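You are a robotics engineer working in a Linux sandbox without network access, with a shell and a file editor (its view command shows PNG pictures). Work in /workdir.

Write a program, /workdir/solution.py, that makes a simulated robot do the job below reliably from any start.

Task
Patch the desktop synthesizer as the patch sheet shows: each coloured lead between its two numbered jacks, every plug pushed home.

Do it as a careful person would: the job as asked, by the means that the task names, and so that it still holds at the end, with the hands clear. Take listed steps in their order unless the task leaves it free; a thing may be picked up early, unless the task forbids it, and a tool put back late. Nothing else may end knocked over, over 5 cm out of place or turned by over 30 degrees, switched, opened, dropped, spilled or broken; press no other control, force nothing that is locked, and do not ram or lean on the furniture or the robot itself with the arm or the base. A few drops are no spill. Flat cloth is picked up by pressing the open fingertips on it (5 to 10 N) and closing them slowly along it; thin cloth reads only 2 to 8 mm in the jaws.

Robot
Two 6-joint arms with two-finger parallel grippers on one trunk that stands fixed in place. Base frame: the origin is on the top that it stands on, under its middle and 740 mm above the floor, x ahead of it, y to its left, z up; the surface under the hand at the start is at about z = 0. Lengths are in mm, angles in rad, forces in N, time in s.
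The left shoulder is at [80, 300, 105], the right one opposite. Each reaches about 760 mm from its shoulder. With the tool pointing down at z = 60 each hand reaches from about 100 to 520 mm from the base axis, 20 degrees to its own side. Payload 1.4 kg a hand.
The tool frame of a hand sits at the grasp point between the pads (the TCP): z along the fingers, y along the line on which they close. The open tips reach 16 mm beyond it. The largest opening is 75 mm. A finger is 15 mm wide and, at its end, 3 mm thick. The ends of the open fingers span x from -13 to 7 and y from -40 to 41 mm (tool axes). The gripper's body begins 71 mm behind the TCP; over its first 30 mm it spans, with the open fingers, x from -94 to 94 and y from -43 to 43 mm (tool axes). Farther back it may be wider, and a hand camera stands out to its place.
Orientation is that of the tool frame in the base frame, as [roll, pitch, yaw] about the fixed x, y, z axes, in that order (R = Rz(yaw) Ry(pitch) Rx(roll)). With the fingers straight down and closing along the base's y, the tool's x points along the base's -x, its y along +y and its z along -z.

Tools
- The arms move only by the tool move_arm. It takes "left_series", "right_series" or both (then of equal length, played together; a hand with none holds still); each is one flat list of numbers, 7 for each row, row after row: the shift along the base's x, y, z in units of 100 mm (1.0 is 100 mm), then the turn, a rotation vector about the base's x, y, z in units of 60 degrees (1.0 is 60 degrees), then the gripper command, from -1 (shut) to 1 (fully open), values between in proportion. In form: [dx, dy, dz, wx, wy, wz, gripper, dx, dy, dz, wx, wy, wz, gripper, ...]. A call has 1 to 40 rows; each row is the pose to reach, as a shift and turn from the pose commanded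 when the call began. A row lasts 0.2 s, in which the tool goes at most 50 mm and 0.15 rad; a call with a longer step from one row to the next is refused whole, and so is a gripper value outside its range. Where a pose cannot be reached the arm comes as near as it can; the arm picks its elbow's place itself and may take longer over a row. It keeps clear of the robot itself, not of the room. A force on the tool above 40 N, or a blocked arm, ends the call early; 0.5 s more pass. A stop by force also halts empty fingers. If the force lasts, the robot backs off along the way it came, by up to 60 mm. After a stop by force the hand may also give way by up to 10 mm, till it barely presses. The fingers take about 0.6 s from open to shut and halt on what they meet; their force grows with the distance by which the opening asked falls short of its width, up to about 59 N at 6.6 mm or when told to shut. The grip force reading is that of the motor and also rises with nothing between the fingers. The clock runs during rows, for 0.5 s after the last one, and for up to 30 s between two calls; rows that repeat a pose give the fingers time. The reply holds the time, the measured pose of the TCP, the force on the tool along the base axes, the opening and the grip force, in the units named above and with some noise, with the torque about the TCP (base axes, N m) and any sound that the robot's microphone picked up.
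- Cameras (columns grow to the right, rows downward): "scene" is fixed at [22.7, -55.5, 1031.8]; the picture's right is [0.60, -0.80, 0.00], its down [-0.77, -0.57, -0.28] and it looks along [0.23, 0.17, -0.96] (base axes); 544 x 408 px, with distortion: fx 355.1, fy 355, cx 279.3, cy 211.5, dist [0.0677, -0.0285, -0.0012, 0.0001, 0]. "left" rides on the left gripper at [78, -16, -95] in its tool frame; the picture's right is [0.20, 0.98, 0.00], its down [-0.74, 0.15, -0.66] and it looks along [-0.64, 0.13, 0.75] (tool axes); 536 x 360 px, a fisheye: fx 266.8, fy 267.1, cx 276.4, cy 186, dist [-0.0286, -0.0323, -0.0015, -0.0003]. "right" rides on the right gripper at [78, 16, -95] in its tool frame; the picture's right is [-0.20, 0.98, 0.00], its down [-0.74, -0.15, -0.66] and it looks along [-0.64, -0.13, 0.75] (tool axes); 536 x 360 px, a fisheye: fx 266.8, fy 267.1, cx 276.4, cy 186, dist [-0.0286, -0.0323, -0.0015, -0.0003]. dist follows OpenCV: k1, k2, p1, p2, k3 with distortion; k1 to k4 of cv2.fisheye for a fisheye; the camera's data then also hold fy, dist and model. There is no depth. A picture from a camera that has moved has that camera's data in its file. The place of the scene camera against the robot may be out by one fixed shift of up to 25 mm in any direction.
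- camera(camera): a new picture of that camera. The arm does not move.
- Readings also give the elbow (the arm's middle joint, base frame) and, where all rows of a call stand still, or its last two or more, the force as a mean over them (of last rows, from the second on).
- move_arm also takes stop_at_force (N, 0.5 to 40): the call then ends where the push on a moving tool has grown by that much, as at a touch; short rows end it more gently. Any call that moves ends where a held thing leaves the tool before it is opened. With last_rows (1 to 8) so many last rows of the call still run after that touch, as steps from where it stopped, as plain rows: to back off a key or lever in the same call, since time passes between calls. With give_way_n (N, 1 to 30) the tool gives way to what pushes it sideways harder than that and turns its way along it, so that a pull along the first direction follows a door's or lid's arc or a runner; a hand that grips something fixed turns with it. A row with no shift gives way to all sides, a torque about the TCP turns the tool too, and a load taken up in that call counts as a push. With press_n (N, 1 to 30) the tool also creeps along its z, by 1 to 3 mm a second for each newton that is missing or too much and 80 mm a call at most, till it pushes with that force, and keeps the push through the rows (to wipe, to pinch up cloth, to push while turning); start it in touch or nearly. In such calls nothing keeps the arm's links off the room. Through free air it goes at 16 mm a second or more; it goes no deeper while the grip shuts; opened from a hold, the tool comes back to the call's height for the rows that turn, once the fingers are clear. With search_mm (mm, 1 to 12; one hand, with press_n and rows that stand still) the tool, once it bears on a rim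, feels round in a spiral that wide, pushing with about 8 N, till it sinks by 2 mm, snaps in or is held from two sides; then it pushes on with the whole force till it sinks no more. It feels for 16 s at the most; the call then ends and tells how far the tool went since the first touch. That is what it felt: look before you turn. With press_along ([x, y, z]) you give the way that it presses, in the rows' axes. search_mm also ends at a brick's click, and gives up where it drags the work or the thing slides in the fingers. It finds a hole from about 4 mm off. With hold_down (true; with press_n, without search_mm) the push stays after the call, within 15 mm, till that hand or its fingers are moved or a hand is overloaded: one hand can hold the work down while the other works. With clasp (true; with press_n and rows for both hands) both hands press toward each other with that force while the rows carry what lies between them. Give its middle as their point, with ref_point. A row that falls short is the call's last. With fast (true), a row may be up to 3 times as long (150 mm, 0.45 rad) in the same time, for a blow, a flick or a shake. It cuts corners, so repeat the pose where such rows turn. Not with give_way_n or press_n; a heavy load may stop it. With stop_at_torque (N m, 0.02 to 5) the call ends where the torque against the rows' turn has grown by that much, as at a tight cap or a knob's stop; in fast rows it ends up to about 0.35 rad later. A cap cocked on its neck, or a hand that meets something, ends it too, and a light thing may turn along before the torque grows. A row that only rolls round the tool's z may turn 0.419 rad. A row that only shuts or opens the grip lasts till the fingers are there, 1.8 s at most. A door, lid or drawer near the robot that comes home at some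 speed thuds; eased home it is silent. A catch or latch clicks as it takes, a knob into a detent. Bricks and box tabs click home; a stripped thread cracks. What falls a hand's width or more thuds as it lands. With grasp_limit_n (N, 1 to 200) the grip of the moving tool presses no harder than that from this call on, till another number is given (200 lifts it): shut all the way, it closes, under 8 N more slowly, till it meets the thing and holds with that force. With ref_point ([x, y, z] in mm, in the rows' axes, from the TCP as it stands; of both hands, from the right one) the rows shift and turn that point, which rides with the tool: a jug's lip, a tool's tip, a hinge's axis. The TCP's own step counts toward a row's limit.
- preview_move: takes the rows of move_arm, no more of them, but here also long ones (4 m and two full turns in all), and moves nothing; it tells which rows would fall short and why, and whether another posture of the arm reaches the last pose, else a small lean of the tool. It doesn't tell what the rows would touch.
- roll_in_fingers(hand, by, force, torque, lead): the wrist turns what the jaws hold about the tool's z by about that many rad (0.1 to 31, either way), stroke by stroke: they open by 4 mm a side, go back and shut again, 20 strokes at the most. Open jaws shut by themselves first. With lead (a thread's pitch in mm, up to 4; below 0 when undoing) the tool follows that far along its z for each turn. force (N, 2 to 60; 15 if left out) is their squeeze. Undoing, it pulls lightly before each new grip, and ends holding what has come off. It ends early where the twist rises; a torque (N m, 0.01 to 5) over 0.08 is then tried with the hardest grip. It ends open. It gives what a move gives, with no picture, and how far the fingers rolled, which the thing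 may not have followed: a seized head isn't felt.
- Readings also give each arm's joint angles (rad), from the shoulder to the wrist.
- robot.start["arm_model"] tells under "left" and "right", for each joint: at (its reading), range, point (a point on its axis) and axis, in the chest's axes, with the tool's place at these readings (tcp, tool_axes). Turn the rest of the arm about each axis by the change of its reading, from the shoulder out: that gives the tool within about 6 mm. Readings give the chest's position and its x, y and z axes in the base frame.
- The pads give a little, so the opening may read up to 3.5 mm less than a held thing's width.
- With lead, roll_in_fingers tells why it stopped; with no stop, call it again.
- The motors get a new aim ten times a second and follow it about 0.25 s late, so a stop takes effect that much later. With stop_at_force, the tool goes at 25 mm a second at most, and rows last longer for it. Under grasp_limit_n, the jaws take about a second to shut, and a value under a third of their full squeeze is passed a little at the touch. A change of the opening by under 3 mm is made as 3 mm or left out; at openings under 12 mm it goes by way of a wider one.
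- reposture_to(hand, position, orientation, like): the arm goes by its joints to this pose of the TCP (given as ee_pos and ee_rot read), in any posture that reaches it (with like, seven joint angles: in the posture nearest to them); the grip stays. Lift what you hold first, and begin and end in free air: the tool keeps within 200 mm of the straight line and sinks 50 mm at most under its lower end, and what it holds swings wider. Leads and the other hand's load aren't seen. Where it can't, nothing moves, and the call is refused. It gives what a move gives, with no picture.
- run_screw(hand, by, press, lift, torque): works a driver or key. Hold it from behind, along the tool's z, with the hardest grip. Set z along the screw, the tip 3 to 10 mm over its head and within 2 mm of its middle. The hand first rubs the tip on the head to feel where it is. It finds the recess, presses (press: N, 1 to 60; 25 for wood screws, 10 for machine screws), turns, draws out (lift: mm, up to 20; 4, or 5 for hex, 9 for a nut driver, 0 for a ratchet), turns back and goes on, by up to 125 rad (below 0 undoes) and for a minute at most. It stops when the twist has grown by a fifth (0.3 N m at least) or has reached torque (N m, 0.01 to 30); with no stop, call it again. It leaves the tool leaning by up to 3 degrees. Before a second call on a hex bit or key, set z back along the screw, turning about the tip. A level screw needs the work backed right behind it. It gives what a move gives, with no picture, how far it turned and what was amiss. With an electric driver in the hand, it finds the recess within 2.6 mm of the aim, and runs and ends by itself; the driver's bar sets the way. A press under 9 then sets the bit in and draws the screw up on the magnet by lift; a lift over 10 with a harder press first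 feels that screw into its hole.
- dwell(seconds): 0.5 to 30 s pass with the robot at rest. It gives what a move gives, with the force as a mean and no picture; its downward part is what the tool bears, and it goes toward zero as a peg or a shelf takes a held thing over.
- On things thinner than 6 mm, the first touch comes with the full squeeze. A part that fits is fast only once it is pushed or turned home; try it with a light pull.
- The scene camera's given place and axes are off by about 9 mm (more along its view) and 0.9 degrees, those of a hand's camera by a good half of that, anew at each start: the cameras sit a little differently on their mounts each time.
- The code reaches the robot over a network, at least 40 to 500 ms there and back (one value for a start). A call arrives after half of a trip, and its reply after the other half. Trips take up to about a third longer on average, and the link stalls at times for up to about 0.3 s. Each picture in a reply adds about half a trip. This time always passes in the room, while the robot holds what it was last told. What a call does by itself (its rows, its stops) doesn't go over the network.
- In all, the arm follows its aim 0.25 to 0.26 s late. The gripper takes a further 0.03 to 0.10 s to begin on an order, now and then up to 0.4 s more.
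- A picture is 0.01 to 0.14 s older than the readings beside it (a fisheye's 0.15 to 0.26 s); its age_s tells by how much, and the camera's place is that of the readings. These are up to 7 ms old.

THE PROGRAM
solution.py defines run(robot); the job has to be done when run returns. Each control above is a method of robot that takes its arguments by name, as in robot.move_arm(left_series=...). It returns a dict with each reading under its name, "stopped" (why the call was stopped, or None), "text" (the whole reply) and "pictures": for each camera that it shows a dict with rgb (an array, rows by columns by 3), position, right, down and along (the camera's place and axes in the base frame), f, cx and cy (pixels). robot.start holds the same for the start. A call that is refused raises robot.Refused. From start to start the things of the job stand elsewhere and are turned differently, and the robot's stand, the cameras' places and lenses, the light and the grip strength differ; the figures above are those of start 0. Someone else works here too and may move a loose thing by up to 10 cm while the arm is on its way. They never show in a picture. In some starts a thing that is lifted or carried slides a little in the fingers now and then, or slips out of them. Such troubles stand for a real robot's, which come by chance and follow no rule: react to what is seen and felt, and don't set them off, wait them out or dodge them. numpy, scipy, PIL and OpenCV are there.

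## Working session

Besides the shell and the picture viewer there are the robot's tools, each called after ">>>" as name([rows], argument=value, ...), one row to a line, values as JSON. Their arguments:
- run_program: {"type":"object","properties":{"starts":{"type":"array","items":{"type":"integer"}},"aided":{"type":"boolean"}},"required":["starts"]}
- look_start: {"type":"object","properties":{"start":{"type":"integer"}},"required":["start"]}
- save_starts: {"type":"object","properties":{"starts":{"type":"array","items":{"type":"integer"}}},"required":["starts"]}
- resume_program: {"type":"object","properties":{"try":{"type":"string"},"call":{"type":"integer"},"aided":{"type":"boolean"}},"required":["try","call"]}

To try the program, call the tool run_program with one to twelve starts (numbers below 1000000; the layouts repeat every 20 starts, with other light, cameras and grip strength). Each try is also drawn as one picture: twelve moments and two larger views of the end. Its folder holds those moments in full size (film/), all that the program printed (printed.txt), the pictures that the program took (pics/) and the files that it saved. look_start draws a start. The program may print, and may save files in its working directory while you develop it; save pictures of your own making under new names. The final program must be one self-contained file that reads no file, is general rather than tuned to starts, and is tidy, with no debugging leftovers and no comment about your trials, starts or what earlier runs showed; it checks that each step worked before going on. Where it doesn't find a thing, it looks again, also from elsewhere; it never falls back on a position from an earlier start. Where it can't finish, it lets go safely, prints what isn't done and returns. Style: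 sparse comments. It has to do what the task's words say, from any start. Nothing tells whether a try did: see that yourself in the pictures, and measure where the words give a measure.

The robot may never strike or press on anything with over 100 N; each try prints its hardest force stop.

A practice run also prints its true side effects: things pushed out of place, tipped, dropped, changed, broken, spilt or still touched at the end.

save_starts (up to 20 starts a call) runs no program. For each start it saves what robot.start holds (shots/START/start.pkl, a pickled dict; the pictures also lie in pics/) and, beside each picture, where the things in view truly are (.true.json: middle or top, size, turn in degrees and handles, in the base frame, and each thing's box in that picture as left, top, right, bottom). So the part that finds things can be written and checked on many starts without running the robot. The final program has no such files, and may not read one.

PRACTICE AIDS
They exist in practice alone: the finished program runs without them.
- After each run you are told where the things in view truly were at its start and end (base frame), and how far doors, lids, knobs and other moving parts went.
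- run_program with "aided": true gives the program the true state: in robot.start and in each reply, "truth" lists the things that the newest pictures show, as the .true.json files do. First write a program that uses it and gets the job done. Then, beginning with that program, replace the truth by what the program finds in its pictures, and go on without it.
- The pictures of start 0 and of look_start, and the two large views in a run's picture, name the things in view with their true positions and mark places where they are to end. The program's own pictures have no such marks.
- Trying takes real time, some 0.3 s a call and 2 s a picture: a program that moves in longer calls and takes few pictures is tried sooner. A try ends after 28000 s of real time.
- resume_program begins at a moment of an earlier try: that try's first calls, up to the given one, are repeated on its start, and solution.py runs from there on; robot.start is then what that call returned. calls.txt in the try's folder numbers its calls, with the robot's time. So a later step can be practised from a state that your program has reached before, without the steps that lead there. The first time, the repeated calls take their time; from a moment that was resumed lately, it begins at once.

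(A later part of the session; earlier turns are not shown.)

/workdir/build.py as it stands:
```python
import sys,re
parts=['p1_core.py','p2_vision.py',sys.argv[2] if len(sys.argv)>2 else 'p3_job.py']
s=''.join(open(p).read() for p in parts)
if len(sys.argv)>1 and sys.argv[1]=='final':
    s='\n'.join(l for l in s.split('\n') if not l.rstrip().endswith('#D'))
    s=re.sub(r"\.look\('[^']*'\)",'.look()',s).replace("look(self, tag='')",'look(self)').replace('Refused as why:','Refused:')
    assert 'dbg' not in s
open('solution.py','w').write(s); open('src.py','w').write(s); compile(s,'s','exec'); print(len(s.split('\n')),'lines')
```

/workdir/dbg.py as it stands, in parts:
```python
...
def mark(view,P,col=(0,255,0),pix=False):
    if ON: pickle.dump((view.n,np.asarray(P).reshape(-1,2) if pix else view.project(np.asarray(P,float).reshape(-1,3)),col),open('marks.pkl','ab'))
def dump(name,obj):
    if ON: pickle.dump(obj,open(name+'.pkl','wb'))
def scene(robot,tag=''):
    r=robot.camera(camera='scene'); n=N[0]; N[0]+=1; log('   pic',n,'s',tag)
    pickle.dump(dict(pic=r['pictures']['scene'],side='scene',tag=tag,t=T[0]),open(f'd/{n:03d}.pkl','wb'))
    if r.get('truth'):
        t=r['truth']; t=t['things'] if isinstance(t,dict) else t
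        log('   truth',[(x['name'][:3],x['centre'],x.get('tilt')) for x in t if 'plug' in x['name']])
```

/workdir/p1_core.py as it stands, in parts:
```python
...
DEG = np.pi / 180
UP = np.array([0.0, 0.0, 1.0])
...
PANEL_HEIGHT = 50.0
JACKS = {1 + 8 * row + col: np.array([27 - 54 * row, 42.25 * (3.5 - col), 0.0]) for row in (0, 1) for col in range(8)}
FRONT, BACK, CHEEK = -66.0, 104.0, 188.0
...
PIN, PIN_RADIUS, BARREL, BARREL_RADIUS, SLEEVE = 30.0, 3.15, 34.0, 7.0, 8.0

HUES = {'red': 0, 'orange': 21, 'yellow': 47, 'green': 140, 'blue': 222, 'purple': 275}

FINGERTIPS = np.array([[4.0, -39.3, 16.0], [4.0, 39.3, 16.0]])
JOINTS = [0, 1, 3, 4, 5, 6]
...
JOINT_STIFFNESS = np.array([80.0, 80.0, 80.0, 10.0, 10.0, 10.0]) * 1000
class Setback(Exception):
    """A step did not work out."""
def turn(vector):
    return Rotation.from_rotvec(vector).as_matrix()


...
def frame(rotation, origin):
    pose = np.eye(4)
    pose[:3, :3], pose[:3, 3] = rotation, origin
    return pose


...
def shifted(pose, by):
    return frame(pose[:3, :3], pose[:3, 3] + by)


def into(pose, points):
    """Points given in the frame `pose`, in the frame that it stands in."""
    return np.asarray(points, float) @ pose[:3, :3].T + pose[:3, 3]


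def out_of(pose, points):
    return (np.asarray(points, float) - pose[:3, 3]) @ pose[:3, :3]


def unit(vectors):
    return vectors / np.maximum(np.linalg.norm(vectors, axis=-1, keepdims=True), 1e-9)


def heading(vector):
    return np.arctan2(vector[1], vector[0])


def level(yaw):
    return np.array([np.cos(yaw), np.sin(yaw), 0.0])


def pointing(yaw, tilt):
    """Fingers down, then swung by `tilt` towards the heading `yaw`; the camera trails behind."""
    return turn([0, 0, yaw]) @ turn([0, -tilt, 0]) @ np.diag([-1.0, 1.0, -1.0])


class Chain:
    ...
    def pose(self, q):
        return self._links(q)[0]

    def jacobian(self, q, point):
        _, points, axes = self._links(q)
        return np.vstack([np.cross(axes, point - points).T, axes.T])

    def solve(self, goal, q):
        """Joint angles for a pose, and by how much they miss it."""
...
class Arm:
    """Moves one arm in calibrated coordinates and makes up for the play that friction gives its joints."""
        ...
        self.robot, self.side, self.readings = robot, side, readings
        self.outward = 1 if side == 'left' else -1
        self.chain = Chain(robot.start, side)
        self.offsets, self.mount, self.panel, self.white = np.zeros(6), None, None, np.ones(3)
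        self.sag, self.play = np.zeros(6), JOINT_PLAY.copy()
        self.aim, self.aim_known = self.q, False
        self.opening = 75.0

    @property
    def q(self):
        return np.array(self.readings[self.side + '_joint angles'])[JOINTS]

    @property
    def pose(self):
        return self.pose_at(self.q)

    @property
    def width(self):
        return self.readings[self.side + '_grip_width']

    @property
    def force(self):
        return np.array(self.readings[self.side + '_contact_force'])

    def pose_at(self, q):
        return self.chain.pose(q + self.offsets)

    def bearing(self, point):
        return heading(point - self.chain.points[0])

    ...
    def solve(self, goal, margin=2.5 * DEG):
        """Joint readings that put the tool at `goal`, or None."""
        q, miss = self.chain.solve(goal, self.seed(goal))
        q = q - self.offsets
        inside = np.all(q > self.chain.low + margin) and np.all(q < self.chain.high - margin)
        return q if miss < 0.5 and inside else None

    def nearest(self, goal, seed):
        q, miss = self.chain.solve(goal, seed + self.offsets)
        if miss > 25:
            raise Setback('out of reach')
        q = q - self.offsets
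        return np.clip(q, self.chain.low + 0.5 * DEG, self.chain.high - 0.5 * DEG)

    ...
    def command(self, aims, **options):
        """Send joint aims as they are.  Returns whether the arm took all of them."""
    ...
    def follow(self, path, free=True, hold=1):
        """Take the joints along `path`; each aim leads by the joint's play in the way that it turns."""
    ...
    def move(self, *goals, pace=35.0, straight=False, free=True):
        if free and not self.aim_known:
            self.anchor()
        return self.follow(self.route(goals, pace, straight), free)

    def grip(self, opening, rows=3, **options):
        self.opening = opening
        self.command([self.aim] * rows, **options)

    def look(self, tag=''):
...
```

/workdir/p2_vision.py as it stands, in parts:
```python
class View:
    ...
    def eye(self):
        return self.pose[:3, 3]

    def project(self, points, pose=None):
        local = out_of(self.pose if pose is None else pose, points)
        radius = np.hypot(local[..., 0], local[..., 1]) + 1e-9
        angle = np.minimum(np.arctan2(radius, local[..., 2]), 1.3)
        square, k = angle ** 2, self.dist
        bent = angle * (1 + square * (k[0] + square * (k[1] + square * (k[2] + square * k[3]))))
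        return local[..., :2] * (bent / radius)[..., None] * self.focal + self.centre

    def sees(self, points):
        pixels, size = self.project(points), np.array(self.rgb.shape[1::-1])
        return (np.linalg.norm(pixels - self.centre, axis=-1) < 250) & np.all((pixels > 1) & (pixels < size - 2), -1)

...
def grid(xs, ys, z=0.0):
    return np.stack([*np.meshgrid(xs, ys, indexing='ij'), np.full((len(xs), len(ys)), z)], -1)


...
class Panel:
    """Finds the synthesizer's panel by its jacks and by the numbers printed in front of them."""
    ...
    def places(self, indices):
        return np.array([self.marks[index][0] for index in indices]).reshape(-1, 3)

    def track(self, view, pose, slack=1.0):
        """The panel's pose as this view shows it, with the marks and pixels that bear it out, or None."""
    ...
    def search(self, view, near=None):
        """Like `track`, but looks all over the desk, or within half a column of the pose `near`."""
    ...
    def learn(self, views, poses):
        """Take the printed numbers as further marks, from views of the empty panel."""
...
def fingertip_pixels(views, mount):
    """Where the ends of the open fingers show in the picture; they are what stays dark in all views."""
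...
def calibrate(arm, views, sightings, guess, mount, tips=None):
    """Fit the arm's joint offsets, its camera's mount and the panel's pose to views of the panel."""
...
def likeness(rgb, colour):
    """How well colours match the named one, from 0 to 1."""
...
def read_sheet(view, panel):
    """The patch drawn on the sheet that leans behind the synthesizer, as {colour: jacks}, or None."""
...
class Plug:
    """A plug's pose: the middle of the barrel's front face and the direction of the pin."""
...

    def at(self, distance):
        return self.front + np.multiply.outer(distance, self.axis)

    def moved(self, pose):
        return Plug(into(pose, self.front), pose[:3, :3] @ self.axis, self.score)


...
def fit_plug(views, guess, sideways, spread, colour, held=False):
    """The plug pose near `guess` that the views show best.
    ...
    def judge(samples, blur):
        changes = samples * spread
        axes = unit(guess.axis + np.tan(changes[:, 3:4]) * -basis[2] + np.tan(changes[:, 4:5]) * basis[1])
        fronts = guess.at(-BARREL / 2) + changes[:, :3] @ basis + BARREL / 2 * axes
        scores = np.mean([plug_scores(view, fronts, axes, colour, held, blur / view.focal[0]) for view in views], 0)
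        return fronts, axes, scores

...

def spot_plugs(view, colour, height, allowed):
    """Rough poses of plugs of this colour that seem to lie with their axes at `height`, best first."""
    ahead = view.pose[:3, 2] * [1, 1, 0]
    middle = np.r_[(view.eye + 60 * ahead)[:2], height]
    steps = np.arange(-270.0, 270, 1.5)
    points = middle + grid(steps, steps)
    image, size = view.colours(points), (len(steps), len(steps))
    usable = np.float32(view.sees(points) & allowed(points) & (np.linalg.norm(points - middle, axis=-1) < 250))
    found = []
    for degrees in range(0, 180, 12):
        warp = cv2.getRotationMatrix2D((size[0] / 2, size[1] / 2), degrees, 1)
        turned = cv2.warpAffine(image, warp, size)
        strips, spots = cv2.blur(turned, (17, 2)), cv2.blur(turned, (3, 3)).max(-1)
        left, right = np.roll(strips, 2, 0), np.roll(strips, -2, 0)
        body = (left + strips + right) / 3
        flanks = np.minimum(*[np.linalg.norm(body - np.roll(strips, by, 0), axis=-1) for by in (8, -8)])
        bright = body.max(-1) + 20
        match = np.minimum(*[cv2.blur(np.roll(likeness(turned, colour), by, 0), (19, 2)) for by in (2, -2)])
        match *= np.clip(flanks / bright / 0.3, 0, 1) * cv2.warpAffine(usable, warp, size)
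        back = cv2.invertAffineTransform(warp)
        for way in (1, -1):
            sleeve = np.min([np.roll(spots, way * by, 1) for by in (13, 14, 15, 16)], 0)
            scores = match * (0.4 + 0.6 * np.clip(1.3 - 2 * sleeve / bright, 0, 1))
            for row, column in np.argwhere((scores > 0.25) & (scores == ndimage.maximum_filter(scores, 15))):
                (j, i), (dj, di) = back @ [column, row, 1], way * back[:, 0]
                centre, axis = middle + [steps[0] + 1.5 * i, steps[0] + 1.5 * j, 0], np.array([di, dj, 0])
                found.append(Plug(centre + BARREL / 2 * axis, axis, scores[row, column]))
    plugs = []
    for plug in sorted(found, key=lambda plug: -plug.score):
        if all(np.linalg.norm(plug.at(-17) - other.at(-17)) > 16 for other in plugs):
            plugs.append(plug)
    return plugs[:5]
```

View /workdir/v/m.png

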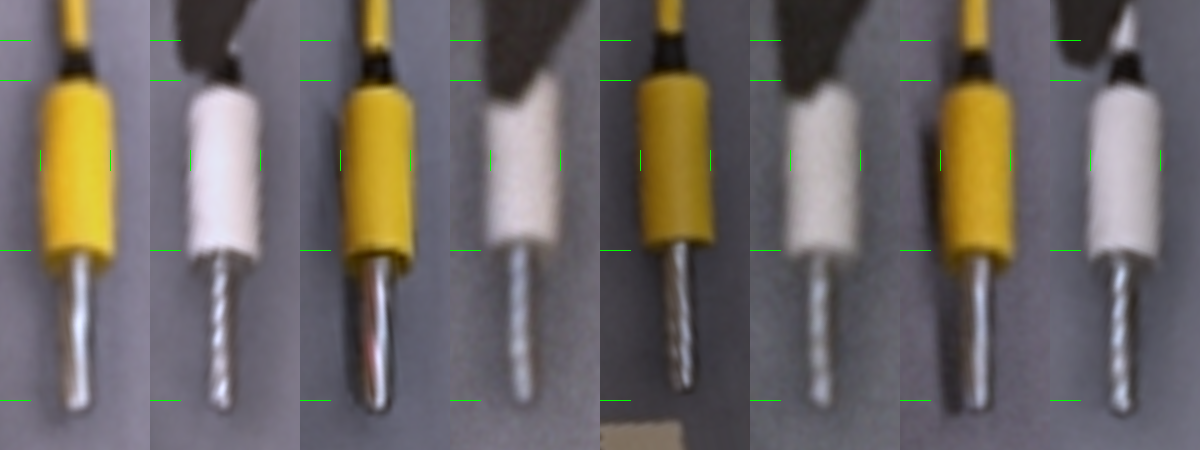

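```bash
cd /workdir; python - <<'E'
s=open('p2_vision.py').read()
a=s.index("def spot_plugs(")
s=s[:a]+'''def spot_plugs(view, colour, height, allowed):
    """Rough poses of plugs of this colour that seem to lie with their axes at `height`, best first."""
    middle = np.r_[(view.eye + 90 * view.pose[:3, 2])[:2], height]
    steps = np.arange(-260.0, 260, 2)
    points, size = middle + grid(steps, steps), (len(steps), len(steps))
    image = view.colours(points)
    usable = view.sees(points) & allowed(points) & (np.linalg.norm(points - middle, axis=-1) < 245)
    layers, found = np.dstack([image, likeness(image, colour) * usable]).astype(np.float32), []
    for degrees in range(0, 180, 12):
        warp = cv2.getRotationMatrix2D((size[0] / 2, size[1] / 2), degrees, 1)
        turned = cv2.warpAffine(layers, warp, size)
        strips, spots = cv2.blur(turned, (13, 1)), cv2.blur(turned[..., :3].max(-1), (2, 2))
        match = np.minimum(np.roll(strips[..., 3], 2, 0), np.roll(strips[..., 3], -2, 0))
        rows, columns = np.nonzero(match[7:-7, 13:-13] > 0.3)
        rows, columns = rows + 7, columns + 13
        body = np.mean([strips[rows + by, columns, :3] for by in (-2, 0, 2)], 0)
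        flanks = np.min([np.linalg.norm(body - strips[rows + by, columns, :3], axis=-1) for by in (6, -6)], 0)
        bright, back = body.max(-1) + 20, cv2.invertAffineTransform(warp)
        for way in (1, -1):
            sleeve = np.min([spots[rows, columns - way * by] for by in (10, 11, 12)], 0)
            scores = match[rows, columns] * np.clip(flanks / bright / 0.4, 0, 1)
            scores *= 0.4 + 0.6 * np.clip(1.3 - 2 * sleeve / bright, 0, 1)
            for index in np.argsort(-scores)[:60]:
                (j, i), (dj, di) = back @ [columns[index], rows[index], 1], way * back[:, 0]
                centre, axis = middle + [steps[0] + 2 * i, steps[0] + 2 * j, 0], np.array([di, dj, 0])
                found.append(Plug(centre + BARREL / 2 * axis, axis, scores[index]))
    plugs = []
    for plug in sorted(found, key=lambda plug: -plug.score):
        if plug.score > 0.3 and len(plugs) < 6 and all(np.linalg.norm(plug.middle - p.middle) > 16 for p in plugs):
            plugs.append(plug)
    return plugs


def paper_tint(views, panel):
    """The colour cast of a camera, from the panel's face."""
    points = into(panel, grid(np.arange(-55.0, 50, 2), np.arange(-165.0, 165, 2)))
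    colours = np.concatenate([view.colours(points)[view.sees(points)] for view in views])
    colours = colours[(colours.max(1) < 250) & (colours.max(1) > 0.6 * np.median(colours.max(1)))]
    return np.median(colours / colours.mean(1, keepdims=True), axis=0)


'''
s=s.replace("""    def at(self, distance):
        return self.front""","""    @property
    def middle(self):
        return self.at(-BARREL / 2)

    @property
    def tip(self):
        return self.at(PIN)

    def at(self, distance):
        return self.front""").replace("guess.at(-BARREL / 2) + changes","guess.middle + changes")
open('p2_vision.py','w').write(s)
s=open('p1_core.py').read()
s=s.replace("'orange': 21, 'yellow': 47, 'green': 140, 'blue': 222, 'purple': 275","'orange': 23, 'yellow': 46, 'green': 139, 'blue': 224, 'purple': 270")
s=s.replace("FINGERTIPS =","PAD = np.array([0.0, 0.0, 9.5])\nFINGERTIPS =")
open('p1_core.py','w').write(s)
E
cat > p3_job.py <<'E'
def aimed(point, yaw, tilt, distance):
    """The tool pointing at `point` from `distance` away."""
    rotation = pointing(yaw, tilt)
    return frame(rotation, point - distance * rotation[:, 2])


def placed(rotation, part, point):
    """The tool turned by `rotation`, with its point `part` at `point`."""
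    return frame(rotation, point - rotation @ part)


def upright(held, yaw, normal=UP):
    """The tool's rotation, with this heading, that has the held plug point straight into the panel."""
    rotation = pointing(yaw, slant(held))
    return turn(np.cross(rotation @ held.axis, -normal)) @ rotation


def slant(held):
    return np.arctan2(held.axis[0], held.axis[2])


def slanted(angle, reach):
    """A plug in the fingers at this angle to them, with its barrel's face `reach` from the pads."""
    axis = np.array([np.sin(angle), 0, np.cos(angle)])
    return Plug(PAD + reach * axis, axis)


def crossing(eye_a, point_a, eye_b, point_b):
    """Where the second line of sight comes nearest to the first, and how near."""
    rays = np.array([unit(point_a - eye_a), -unit(point_b - eye_b)]).T
    lengths = np.linalg.lstsq(rays, eye_b - eye_a, rcond=None)[0]
    return eye_b - lengths[1] * rays[:, 1], np.linalg.norm(rays @ lengths - (eye_b - eye_a))


class Patcher:
    GRIP = 19.0

    def __init__(self, robot):
        self.robot, readings = robot, dict(robot.start)
        self.arms = [Arm(robot, side, readings) for side in ('left', 'right')]
        self.panel = Panel()
        self.patch, self.seated = None, {}

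    # Getting to know the desk

    def first_sight(self, arm):
        for x, y in ((275, 90), (275, 180), (250, 0), (330, 60), (220, 120), (330, 200)):
            arm.move(aimed(np.array([x, arm.outward * y, PANEL_HEIGHT]), -arm.outward * 20 * DEG, 15 * DEG, 135))
            view = arm.look('find')
            result = self.panel.search(view)
            if result and len(result[1]) >= 12 and {0, 7} <= set(result[1][result[1] < 16] % 8):
                return view, result
        raise Setback('the synthesizer is not in sight')

    def survey(self, arm):
        arm.opening, side = 75, arm.outward
        view, result = self.first_sight(arm)
        views, results, mount = [view], [result], arm.mount
        guess = frame(turn([0, 0, heading(result[0][:3, 0])]), np.r_[result[0][:2, 3], PANEL_HEIGHT])

        def fit(tips=None):
            sightings = [(self.panel.places(found), pixels) for _, found, pixels in results]
            calibrate(arm, views, sightings, guess, mount, tips)

        fit()
        for y, yaw, tilt, distance in ((70, 0, 10, 90), (120, -40, 5, 80), (80, -65, 25, 90), (20, -30, 38, 90),
                                       (120, 25, 20, 80), (140, -10, -8, 50)):
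            goal = aimed(into(arm.panel, [0, side * y, 0]), side * yaw * DEG, tilt * DEG, distance)
            if arm.solve(goal) is not None and arm.move(goal):
                view = arm.look('cal')
                result = self.panel.search(view, arm.panel)
                if result:
                    views.append(view)
                    results.append(result)
                    fit()
        tips = fingertip_pixels(views, mount)
        dbg.dump('tips_' + arm.side, (tips, mount, arm.mount)); dbg.mark(views[-1], tips, (255, 0, 255), pix=True)  #D
        fit(tips)
        arm.white = paper_tint(views, arm.panel)
        if len(self.panel.marks) == len(JACKS):
            tracked = [(view, self.panel.track(view, arm.panel)) for view in views]
            self.panel.learn(*zip(*[(view, result[0]) for view, result in tracked if result]))

    def read_patch(self, arm):
        for yaw, tilt, distance in ((-20, 62, 170), (-35, 68, 140), (-8, 55, 190), (-25, 72, 110)):
            goal = aimed(into(arm.panel, [BACK + 150, 0, 110]), arm.outward * yaw * DEG, tilt * DEG, distance)
            if self.patch is None and arm.solve(goal) is not None and arm.move(goal):
                self.patch = read_sheet(arm.look('sheet'), arm.panel)
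        dbg.say('patch', self.patch)  #D

    def locate(self, arm, view):
        """The panel's pose in this view, or None; the arm's own idea of it follows."""
        result = self.panel.track(view, arm.panel)
        if result:
            arm.panel = frame(turn([0, 0, heading(result[0][:3, 0])]), result[0][:3, 3])
        return result and result[0]

    def overlook(self, arm, x, y):
        """A pose from which the camera looks down on this place, given in the panel's frame."""
        point = into(arm.panel, [x, y, -35])
        for tilt, distance in ((3, 135), (12, 145), (25, 150), (38, 150)):
            for share in (0, 0.6, 1):
                goal = aimed(point, share * arm.bearing(point), tilt * DEG, distance)
                if arm.solve(goal) is not None:
                    return goal
        return None

    def park(self, arm):
        arm.opening = 0
        arm.move(self.overlook(arm, -45, arm.outward * 310))

    # Finding and picking up a plug

    def loose_plugs(self, arm, view, colour):
        def over_panel(points):
            local = out_of(arm.panel, points)
            return (local[..., 0] > FRONT) & (local[..., 0] < BACK) & (np.abs(local[..., 1]) < CHEEK)

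        def beside_panel(points):
            lifted = view.eye + (points - view.eye) * (view.eye[2] - PANEL_HEIGHT) / (view.eye[2] - 15)
            return ~over_panel(lifted) & (out_of(arm.panel, points)[..., 0] < BACK + 130)

        standing = [view.project(into(arm.panel, JACKS[jack] + 17 * UP))
                    for jack, name in self.seated.items() if name == colour]
        plugs = []
        for height, allowed in ((15, beside_panel), (PANEL_HEIGHT + BARREL_RADIUS, over_panel)):
            for rough in spot_plugs(view, colour, height, allowed):
                if all(np.linalg.norm(view.project(rough.middle) - pixel) > 16 for pixel in standing):
                    spread = np.array([4, 3, 3, 4 * DEG, 7 * DEG])
                    plug = fit_plug([view], rough, np.cross(UP, rough.axis), spread, colour)
                    plug.front += (plug.middle - view.eye) * (height - plug.middle[2]) / (plug.middle - view.eye)[2]
                    dbg.log('   plug', colour, plug.middle, plug.axis, float(rough.score), float(plug.score))  #D
                    if plug.score > (2.45 if colour == 'white' else 1.85):
                        plugs.append(plug)
        return sorted(plugs, key=lambda plug: -plug.score)

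    def find(self, arm, colour):
        side = arm.outward
        arm.opening = 0
        for x, y in ((-45, 300), (-30, 400), (-30, 190), (60, 300), (-110, 230), (-10, 60), (-120, 60)):
            goal = self.overlook(arm, x, side * y)
            if goal is not None and arm.move(goal):
                view = arm.look('seek')
                plugs = self.loose_plugs(arm, view, colour)
                if plugs:
                    return view, plugs
        raise Setback('not found')

    def grasp_pose(self, arm, plug):
        point = plug.at(-self.GRIP)
        for lean in (25, 20, 15, 8, 0, -10):
            grasp = placed(pointing(heading(-plug.axis), -lean * DEG), PAD, point)
            if arm.solve(grasp) is not None and arm.solve(shifted(grasp, 38 * UP)) is not None:
                return grasp
        raise Setback('the plug lies out of reach')

    def pick(self, arm, colour, view, plug):
        arm.opening = 32
        arm.move(shifted(self.grasp_pose(arm, plug), 38 * UP))
        near = arm.look('near')
        seen = fit_plug([near], plug, np.cross(UP, plug.axis), np.array([4, 3, 3, 4 * DEG, 4 * DEG]), colour)
        middle, gap = crossing(view.eye, plug.middle, near.eye, seen.middle)
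        dbg.log('   near', seen.middle, seen.axis, float(seen.score), 'cross', middle, float(gap))  #D
        if seen.score < 1.7:
            raise Setback('the plug is no longer there')
        middle = near.eye + (seen.middle - near.eye) * (plug.middle[2] - near.eye[2]) / (seen.middle - near.eye)[2]
        axis = unit(seen.axis * [1, 1, 0])
        plug = Plug(middle + BARREL / 2 * axis, axis)
        grasp = self.grasp_pose(arm, plug)
        arm.move(shifted(grasp, 16 * UP), straight=True, pace=15)
        for depth in (4, 8, 12):
            arm.move(shifted(grasp, -depth * UP), straight=True, pace=8, free=False)
            dbg.log('   down', depth, arm.pose[:3, 3] - grasp[:3, 3])  #D
            if arm.pose[2, 3] > grasp[2, 3] - depth + 2.5:
                break
        arm.grip(0, rows=4)
        if not 10 < arm.width < 16:
            raise Setback('the grasp missed')
        held = plug.moved(np.linalg.inv(arm.pose))
        arm.move(shifted(arm.pose, 40 * UP), straight=True, pace=20, free=False)
        return self.in_hand(arm, arm.look('held'), colour, slanted(slant(held), (held.front - PAD) @ held.axis), 6)

    def in_hand(self, arm, view, colour, guess, doubt):
        """The held plug in the tool's frame."""
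        tool = arm.pose_at(view.q)
        spread = np.array([3, 1.0, 1.5, doubt * DEG, 1.2 * DEG])
        held = fit_plug([view], guess.moved(tool), tool[:3, 1], spread, colour, held=True).moved(np.linalg.inv(tool))
        reach = (held.front - PAD) @ held.axis
        dbg.log('   held', 'slant', float(np.degrees(slant(held))), 'side', float(np.degrees(held.axis[1])), 'reach', float(reach), 'pad', held.at(-reach), 'tip', held.tip, 'score', float(held.score))  #D
        if not 10 < arm.width < 16 or held.score < 1.2:
            raise Setback('the plug slipped')
        return held

    # Standing the plug up in the fingers

    def approach(self, arm, jack, held):
        """A heading with which the arm can push the held plug into the jack, or None."""
        hole = into(arm.panel, JACKS[jack])
        for share in (0.3, 0.55, 0.8, 1.0, 0.0):
            yaw = share * arm.bearing(hole)
            poses = [placed(upright(held, yaw), held.tip, hole + height * UP) for height in (25, -PIN)]
            if all(arm.solve(pose, 5 * DEG) is not None for pose in poses):
                return yaw
        return None

    def stand_up(self, arm, colour, jack, held):
        reach = (held.front - PAD) @ held.axis
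        angles = [angle for angle in np.arange(15, 50, 5) * DEG
                  if self.approach(arm, jack, slanted(angle - 4 * DEG, reach)) is not None]
        if not angles:
            raise Setback('the jack is out of reach')
        for _ in range(3):
            if slant(held) < angles[0] + 9 * DEG:
                return held
            held = self.pivot(arm, colour, held, angles[0])
        raise Setback('the plug would not stand up')

    def pivot(self, arm, colour, held, angle):
        """Hold the plug lightly and swing the hand round its tip, which rests against the cheek."""
        reach = (held.front - PAD) @ held.axis
        length, tilt = reach + PIN, angle
        leans = np.linspace(slant(held) - tilt, 0, 7)

        def sweep(x, oblique):
            normal = arm.panel[:3, 1] * arm.outward
            yaw = heading(normal) - arm.outward * oblique
            foot = into(arm.panel, [x, arm.outward * (CHEEK + PIN_RADIUS), -22])
            poses = [placed(pointing(yaw, tilt), PAD, foot + length * (np.sin(lean) * level(yaw) + np.cos(lean) * UP)
                            + 6 * part * UP - 4 * level(yaw)) for lean, part in zip(leans, np.linspace(0, 1, 7))]
            return shifted(poses[0], 14 * normal), poses, normal

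        options = [(x, oblique * DEG) for oblique in (15, 25, 35, 45) for x in (-30, 10, 50)]
        for option in options:
            ready, poses, normal = sweep(*option)
            if all(arm.solve(pose, 4 * DEG) is not None for pose in (shifted(ready, 35 * UP), poses[0], poses[-1])):
                break
        else:
            raise Setback('the cheek is out of reach')
        dbg.log('pivot', option[0], float(np.degrees(option[1])), float(np.degrees(angle)))  #D
        arm.move(shifted(ready, 35 * UP))
        self.locate(arm, arm.look('cheek'))
        ready, poses, normal = sweep(*option)
        arm.move(ready, straight=True, pace=20)
        arm.grip(0, rows=2, grasp_limit_n=3)
        arm.move(*poses, straight=True, pace=7, free=False)
        arm.grip(0, rows=2, grasp_limit_n=200)
        arm.move(shifted(arm.pose, 8 * normal + 8 * UP), shifted(arm.pose, 10 * normal + 45 * UP),
                 straight=True, pace=20, free=False)
        return self.in_hand(arm, arm.look('stood'), colour, slanted(angle + 3 * DEG, reach), 9)

    # Plugging in

    def landing(self, arm, q, held, panel):
        """How far the shoulder must drop to bring the tip to the panel, and where it lands in the panel's frame."""
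        drop = 0.0
        for _ in range(3):
            there = q + drop * np.eye(6)[1]
            tip = into(arm.pose_at(there), held.tip)
            way = arm.chain.jacobian(there + arm.offsets, tip)[:3, 1] @ panel[:3, :3]
            drop -= out_of(panel, tip)[2] / way[2]
        return drop, out_of(panel, into(arm.pose_at(q + drop * np.eye(6)[1]), held.tip)), -way[2]

    def line_up(self, arm, held, panel, jack):
        """Trim the wrist till lowering the shoulder alone would land the tip in the hole."""
        for _ in range(6):
            miss = (JACKS[jack] - self.landing(arm, arm.q, held, panel)[1])[:2]
            dbg.log('   miss', miss)  #D
            if np.linalg.norm(miss) < 0.6:
                return
            trims = np.eye(6)[3:5] * 0.01
            effects = np.array([(self.landing(arm, arm.q + trim, held, panel)[1] - JACKS[jack])[:2] + miss
                                for trim in trims])
            arm.follow([arm.q + np.linalg.solve(effects.T, miss) @ trims], hold=0)

    def plug_in(self, arm, colour, jack, held):
        yaw = self.approach(arm, jack, held)
        if yaw is None:
            raise Setback('the jack is out of reach')

        def over(panel, height):
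            return placed(upright(held, yaw, panel[:3, 2]), held.tip, into(panel, JACKS[jack] + height * UP))

        arm.move(shifted(over(arm.panel, 45), -20 * level(yaw)), over(arm.panel, 14))
        for attempt in range(6):
            view = arm.look('hover')
            panel, held = self.locate(arm, view), self.in_hand(arm, view, colour, held, 3)
            if panel is None:
                raise Setback('the panel is hidden')
            tip = out_of(panel, into(arm.pose, held.tip)) - JACKS[jack]
            dbg.log('   tip', tip, 'axis', np.degrees(panel[:3, :3].T @ arm.pose[:3, :3] @ held.axis)[:2]); dbg.mark(view, into(panel, JACKS[jack]), (255, 0, 0))  #D
            if attempt == 0 or np.linalg.norm(tip[:2]) > 5:
                arm.move(over(panel, 7), straight=True, pace=10)
                continue
            self.line_up(arm, held, panel, jack)
            drop, _, lever = self.landing(arm, arm.q, held, panel)
            arm.follow(list(arm.q + np.outer(np.linspace(0.3, 1, 4) * (drop + 9 / lever), np.eye(6)[1])), free=False)
            view = arm.look('land')
            panel = self.locate(arm, view)
            tip = out_of(panel, into(arm.pose, held.tip)) - JACKS[jack]
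            dbg.say('   landed', colour, jack, tip, arm.force); dbg.mark(view, [into(panel, JACKS[jack]), into(arm.pose, held.tip)], (255, 0, 0))  #D
            if tip[2] < -4.5:
                break
            arm.follow([arm.q - 8 / lever * np.eye(6)[1]], free=False)
        else:
            raise Setback('the pin did not find the hole')
        for force in (0, 0, 6, 12, 18, 24, 30):
            depth = out_of(panel, into(arm.pose, held.tip))[2]
            goal = over(panel, max(depth - 13, -PIN - 1))
            q = arm.nearest(goal, arm.q)
            push = arm.chain.jacobian(q + arm.offsets, into(goal, held.tip))[:3].T @ (-force * panel[:3, 2])
            arm.command(list(np.linspace(arm.aim, q + arm.sag + np.sign(q - arm.q) * arm.play + push / JOINT_STIFFNESS, 5)[1:]))
            dbg.say('   push', force, out_of(panel, into(arm.pose, held.tip)) - JACKS[jack], arm.force, [l for l in arm.readings['text'].split('\n') if 'click' in l or 'sound' in l])  #D
            if force in (6, 30): arm.look('push')  #D
        arm.command([arm.q + arm.sag] * 2)
        arm.grip(30)
        arm.look('let')
        arm.move(shifted(arm.pose, 30 * UP - 12 * level(yaw)), shifted(arm.pose, 70 * UP - 45 * level(yaw)), straight=True, pace=25, free=False)
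        arm.look('off')
        self.seated[jack] = colour

    def run(self):
        for arm in self.arms:
            arm.move(aimed(np.array([275, arm.outward * 320, 20]), 0, 10 * DEG, 150))
        for arm in self.arms:
            self.survey(arm)
            self.read_patch(arm)
            self.park(arm)
        for arm, colour, jacks in ((self.arms[0], 'green', (10, 5)), (self.arms[1], 'purple', (15, 3))):
            for jack in jacks:
                try:
                    view, plugs = self.find(arm, colour)
                    held = self.pick(arm, colour, view, min(plugs, key=lambda plug: plug.middle[0]))
                    held = self.stand_up(arm, colour, jack, held)
                    self.plug_in(arm, colour, jack, held)
                except Setback as why:
                    dbg.say('SETBACK', colour, jack, why)
                    arm.grip(30); arm.move(shifted(arm.pose, 40 * UP), straight=True, free=False)
                    break
                dbg.scene(self.robot)
            self.park(arm)


def run(robot):
    Patcher(robot).run()
E
python build.py dev
```

```text
991 lines
```

>>> run_program(starts=[0,8,10])

```text
start 0: the program crashed; ended at 165 s after 106 calls; force stops 0; side effects: none; picture: runs/013_start0/film.png
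truly, at the start (base frame, mm): red patch lead middle [424.0, 465.0, 11.0]; red patch plug middle [260.0, 475.0, 15.0], turned 90.0 degrees; red patch plug middle [335.0, 449.0, 15.0], turned 90.0 degrees; yellow patch lead middle [424.0, 407.0, 11.0]; yellow patch plug middle [260.0, 417.0, 15.0], turned 90.0 degrees; yellow patch plug middle [335.0, 391.0, 15.0], turned 90.0 degrees; green patch lead middle [424.0, 349.0, 11.0]; green patch plug middle [260.0, 359.0, 15.0], turned 90.0 degrees; green patch plug middle [335.0, 333.0, 15.0], turned 90.0 degrees; blue patch lead middle [424.0, 291.0, 11.0]; blue patch plug middle [260.0, 301.0, 15.0], turned 90.0 degrees; blue patch plug middle [335.0, 275.0, 15.0], turned 90.0 degrees; orange patch lead middle [424.0, -195.0, 11.0]; orange patch plug middle [260.0, -185.0, 15.0], turned 90.0 degrees; orange patch plug middle [335.0, -211.0, 15.0], turned 90.0 degrees; purple patch lead middle [424.0, -265.0, 11.0]
truly, at the end (base frame, mm): red patch lead middle [424.0, 465.0, 11.0]; red patch plug middle [335.0, 449.0, 15.0], turned 90.0 degrees; yellow patch lead middle [424.0, 407.0, 11.0]; yellow patch plug middle [260.0, 417.0, 15.0], turned 90.0 degrees; yellow patch plug middle [335.0, 391.0, 15.0], turned 90.0 degrees; green patch lead middle [402.0, 376.0, 18.0]; green patch plug middle [271.0, 282.0, 15.0], turned -70.0 degrees; green patch plug middle [334.0, 321.0, 16.0], turned -50.0 degrees; blue patch lead middle [424.0, 291.0, 11.0]; blue patch plug middle [260.0, 301.0, 15.0], turned 89.0 degrees; blue patch plug middle [335.0, 275.0, 15.0], turned 90.0 degrees; orange patch lead middle [424.0, -195.0, 11.0]; orange patch plug middle [260.0, -186.0, 15.0], turned 91.0 degrees; orange patch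 plug middle [335.0, -211.0, 15.0], turned 90.0 degrees; purple patch lead middle [375.0, -190.0, 26.0]; purple patch plug middle [230.0, -159.0, 16.0], turned 54.0 degrees
[38] patch {'red': [1, 2], 'purple': [3, 15], 'green': [5, 10], 'orange': [7, 14], 'white': [8, 16], 'yellow': [9, 11], 'blue': [12, 13]}
[66] patch {'red': [1, 2], 'purple': [3, 15], 'green': [5, 10], 'orange': [7, 14], 'white': [8, 16], 'yellow': [9, 11], 'blue': [12, 13]}
[113] SETBACK green 10 the plug would not stand up
[163] SETBACK purple 15 the plug would not stand up
Traceback (most recent call last):
  File "solution.py", line 979, in run
    held = self.stand_up(arm, colour, jack, held)
  File "solution.py", line 862, in stand_up
    raise Setback('the plug would not stand up')
<run_path>.Setback: the plug would not stand up

During handling of the above exception, another exception occurred:

Traceback (most recent call last):
  File "solution.py", line 990, in run
    Patcher(robot).run()
    ~~~~~~~~~~~~~~~~~~^^
  File "solution.py", line 983, in run
    arm.grip(30); arm.move(shifted(arm.pose, 40 * UP), straight=True, free=False)
                  ~~~~~~~~^^^^^^^^^^^^^^^^^^^^^^^^^^^^^^^^^^^^^^^^^^^^^^^^^^^^^^^
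  File "solution.py", line 273, in move
    return self.follow(self.route(goals, pace, straight), free)
                       ~~~~~~~~~~^^^^^^^^^^^^^^^^^^^^^^^
  File "solution.py", line 256, in route
    path.append(self.nearest(pose, path[-1]))
                ~~~~~~~~~~~~^^^^^^^^^^^^^^^^
  File "solution.py", line 172, in nearest
    raise Setback('out of reach')
<run_path>.Setback: out of reach

start 8: the program crashed; ended at 203 s after 135 calls; force stops 0; side effects: none; picture: runs/013_start8/film.png
truly, at the start (base frame, mm): red patch lead middle [374.0, 415.0, 11.0]; red patch plug middle [210.0, 425.0, 15.0], turned 90.0 degrees; red patch plug middle [285.0, 399.0, 15.0], turned 90.0 degrees; yellow patch lead middle [374.0, 357.0, 11.0]; yellow patch plug middle [210.0, 367.0, 15.0], turned 90.0 degrees; yellow patch plug middle [285.0, 341.0, 15.0], turned 90.0 degrees; green patch lead middle [374.0, 299.0, 11.0]; green patch plug middle [210.0, 309.0, 15.0], turned 90.0 degrees; green patch plug middle [285.0, 283.0, 15.0], turned 90.0 degrees; blue patch lead middle [374.0, 241.0, 11.0]; blue patch plug middle [210.0, 251.0, 15.0], turned 90.0 degrees; blue patch plug middle [285.0, 225.0, 15.0], turned 90.0 degrees; orange patch lead middle [374.0, -245.0, 11.0]; orange patch plug middle [210.0, -235.0, 15.0], turned 90.0 degrees; orange patch plug middle [285.0, -261.0, 15.0], turned 90.0 degrees; purple patch lead middle [374.0, -315.0, 11.0]
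truly, at the end (base frame, mm): red patch lead middle [374.0, 415.0, 11.0]; red patch plug middle [210.0, 425.0, 15.0], turned 90.0 degrees; red patch plug middle [285.0, 399.0, 15.0], turned 90.0 degrees; yellow patch lead middle [374.0, 357.0, 11.0]; yellow patch plug middle [210.0, 367.0, 15.0], turned 90.0 degrees; yellow patch plug middle [285.0, 341.0, 15.0], turned 90.0 degrees; green patch lead middle [341.0, 154.0, 85.0]; green patch plug middle [243.0, 107.0, 56.0], turned 68.0 degrees; green patch plug middle [280.0, 243.0, 23.0], turned 58.0 degrees; blue patch lead middle [374.0, 241.0, 11.0]; blue patch plug middle [210.0, 251.0, 15.0], turned 88.0 degrees; blue patch plug middle [285.0, 225.0, 15.0], turned 90.0 degrees; orange patch lead middle [374.0, -245.0, 11.0]; orange patch plug middle [210.0, -236.0, 15.0], turned 91.0 degrees; orange patch plug middle [285.0, -261.0, 15.0], turned 90.0 degrees; purple patch lead middle [315.0, -239.0, 29.0]
[39] patch {'red': [1, 2], 'purple': [3, 15], 'green': [5, 10], 'orange': [7, 14], 'white': [8, 16], 'yellow': [9, 11], 'blue': [12, 13]}
[69] patch {'red': [1, 2], 'purple': [3, 15], 'green': [5, 10], 'orange': [7, 14], 'white': [8, 16], 'yellow': [9, 11], 'blue': [12, 13]}
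[121]    landed green 10 [ 0.1  0.7 -0.6] [-2.6  2.4  4.8]
[130]    landed green 10 [-0.9  1.1 -8.5] [-1.2  1.  -0.6]
[132]    push 0 [ -0.7   0.1 -13.2] [0.5 0.5 6.4] []
[133]    push 0 [  0.2   1.  -14.3] [-3.4  0.6 11.7] []
[135]    push 6 [ -1.3   0.7 -16.2] [-2.7  2.  16.3] []
[137]    push 12 [ -0.4   0.6 -23.9] [-1.3  0.8 18. ] []
[138]    push 18 [ -1.9   1.4 -34.8] [-0.3 -0.4 19.4] []
[140]    push 24 [ -3.7   1.4 -35.5] [ 0.9  1.2 17.4] []
[141]    push 30 [ -5.5   4.1 -39.2] [ 0.2 -1.1 21.1] []
[150] SETBACK green 5 the plug lies out of reach
[201] SETBACK purple 15 the plug would not stand up
Traceback (most recent call last):
  File "solution.py", line 979, in run
    held = self.stand_up(arm, colour, jack, held)
  File "solution.py", line 862, in stand_up
    raise Setback('the plug would not stand up')
<run_path>.Setback: the plug would not stand up

During handling of the above exception, another exception occurred:

Traceback (most recent call last):
  File "solution.py", line 990, in run
    Patcher(robot).run()
    ~~~~~~~~~~~~~~~~~~^^
  File "solution.py", line 983, in run
    arm.grip(30); arm.move(shifted(arm.pose, 40 * UP), straight=True, free=False)
                  ~~~~~~~~^^^^^^^^^^^^^^^^^^^^^^^^^^^^^^^^^^^^^^^^^^^^^^^^^^^^^^^
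  File "solution.py", line 273, in move
    return self.follow(self.route(goals, pace, straight), free)
                       ~~~~~~~~~~^^^^^^^^^^^^^^^^^^^^^^^
  File "solution.py", line 256, in route
    path.append(self.nearest(pose, path[-1]))
                ~~~~~~~~~~~~^^^^^^^^^^^^^^^^
  File "solution.py", line 172, in nearest
    raise Setback('out of reach')
<run_path>.Setback: out of reach

start 10: the program ran to its end; ended at 185 s after 138 calls; force stops 0; side effects: none; picture: runs/013_start10/film.png
truly, at the start (base frame, mm): red patch lead middle [374.0, 315.0, 11.0]; red patch plug middle [210.0, 325.0, 15.0], turned 90.0 degrees; red patch plug middle [285.0, 299.0, 15.0], turned 90.0 degrees; yellow patch lead middle [374.0, 257.0, 11.0]; yellow patch plug middle [210.0, 267.0, 15.0], turned 90.0 degrees; yellow patch plug middle [285.0, 241.0, 15.0], turned 90.0 degrees; green patch lead middle [374.0, 199.0, 11.0]; green patch plug middle [210.0, 209.0, 15.0], turned 90.0 degrees; green patch plug middle [285.0, 183.0, 15.0], turned 90.0 degrees; blue patch lead middle [374.0, 141.0, 11.0]; blue patch plug middle [210.0, 151.0, 15.0], turned 90.0 degrees; blue patch plug middle [285.0, 125.0, 15.0], turned 90.0 degrees; orange patch lead middle [374.0, -345.0, 11.0]; orange patch plug middle [210.0, -335.0, 15.0], turned 90.0 degrees; orange patch plug middle [285.0, -361.0, 15.0], turned 90.0 degrees; purple patch lead middle [374.0, -415.0, 11.0]
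truly, at the end (base frame, mm): red patch lead middle [374.0, 315.0, 11.0]; red patch plug middle [210.0, 325.0, 15.0], turned 90.0 degrees; red patch plug middle [285.0, 299.0, 15.0], turned 90.0 degrees; yellow patch lead middle [374.0, 257.0, 11.0]; yellow patch plug middle [210.0, 267.0, 15.0], turned 90.0 degrees; yellow patch plug middle [285.0, 241.0, 15.0], turned 90.0 degrees; green patch lead middle [368.0, 71.0, 35.0]; green patch plug middle [228.0, -4.0, 57.0], turned -98.0 degrees; green patch plug middle [279.0, 157.0, 19.0], turned -121.0 degrees; blue patch lead middle [374.0, 141.0, 11.0]; blue patch plug middle [210.0, 151.0, 15.0], turned 90.0 degrees; blue patch plug middle [285.0, 125.0, 15.0], turned 90.0 degrees; orange patch lead middle [374.0, -345.0, 11.0]; orange patch plug middle [209.0, -335.0, 15.0], turned 91.0 degrees; orange patch plug middle [285.0, -362.0, 15.0], turned 91.0 degrees; purple patch lead middle [316.0, -333.0, 16.0]
[32] patch {'red': [1, 2], 'purple': [3, 15], 'green': [5, 10], 'orange': [7, 14], 'white': [8, 16], 'yellow': [9, 11], 'blue': [12, 13]}
[60] patch {'red': [1, 2], 'purple': [3, 15], 'green': [5, 10], 'orange': [7, 14], 'white': [8, 16], 'yellow': [9, 11], 'blue': [12, 13]}
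[107]    landed green 10 [-0.6 -0.1 -0.7] [-3.   4.9  2.3]
[114]    landed green 10 [-0.2 -0.2 -0.3] [-1.1  0.6  5.2]
[122]    landed green 10 [-0.8  0.5 -0.4] [-3.   4.2  3.1]
[126]    landed green 10 [-0.4  0.7 -0.8] [-2.8  3.4  2.4]
[130]    landed green 10 [-0.6  0.5 -0.7] [-1.9  3.4  3.1]
[132] SETBACK green 10 the pin did not find the hole
[178] SETBACK purple 15 the plug would not stand up
```

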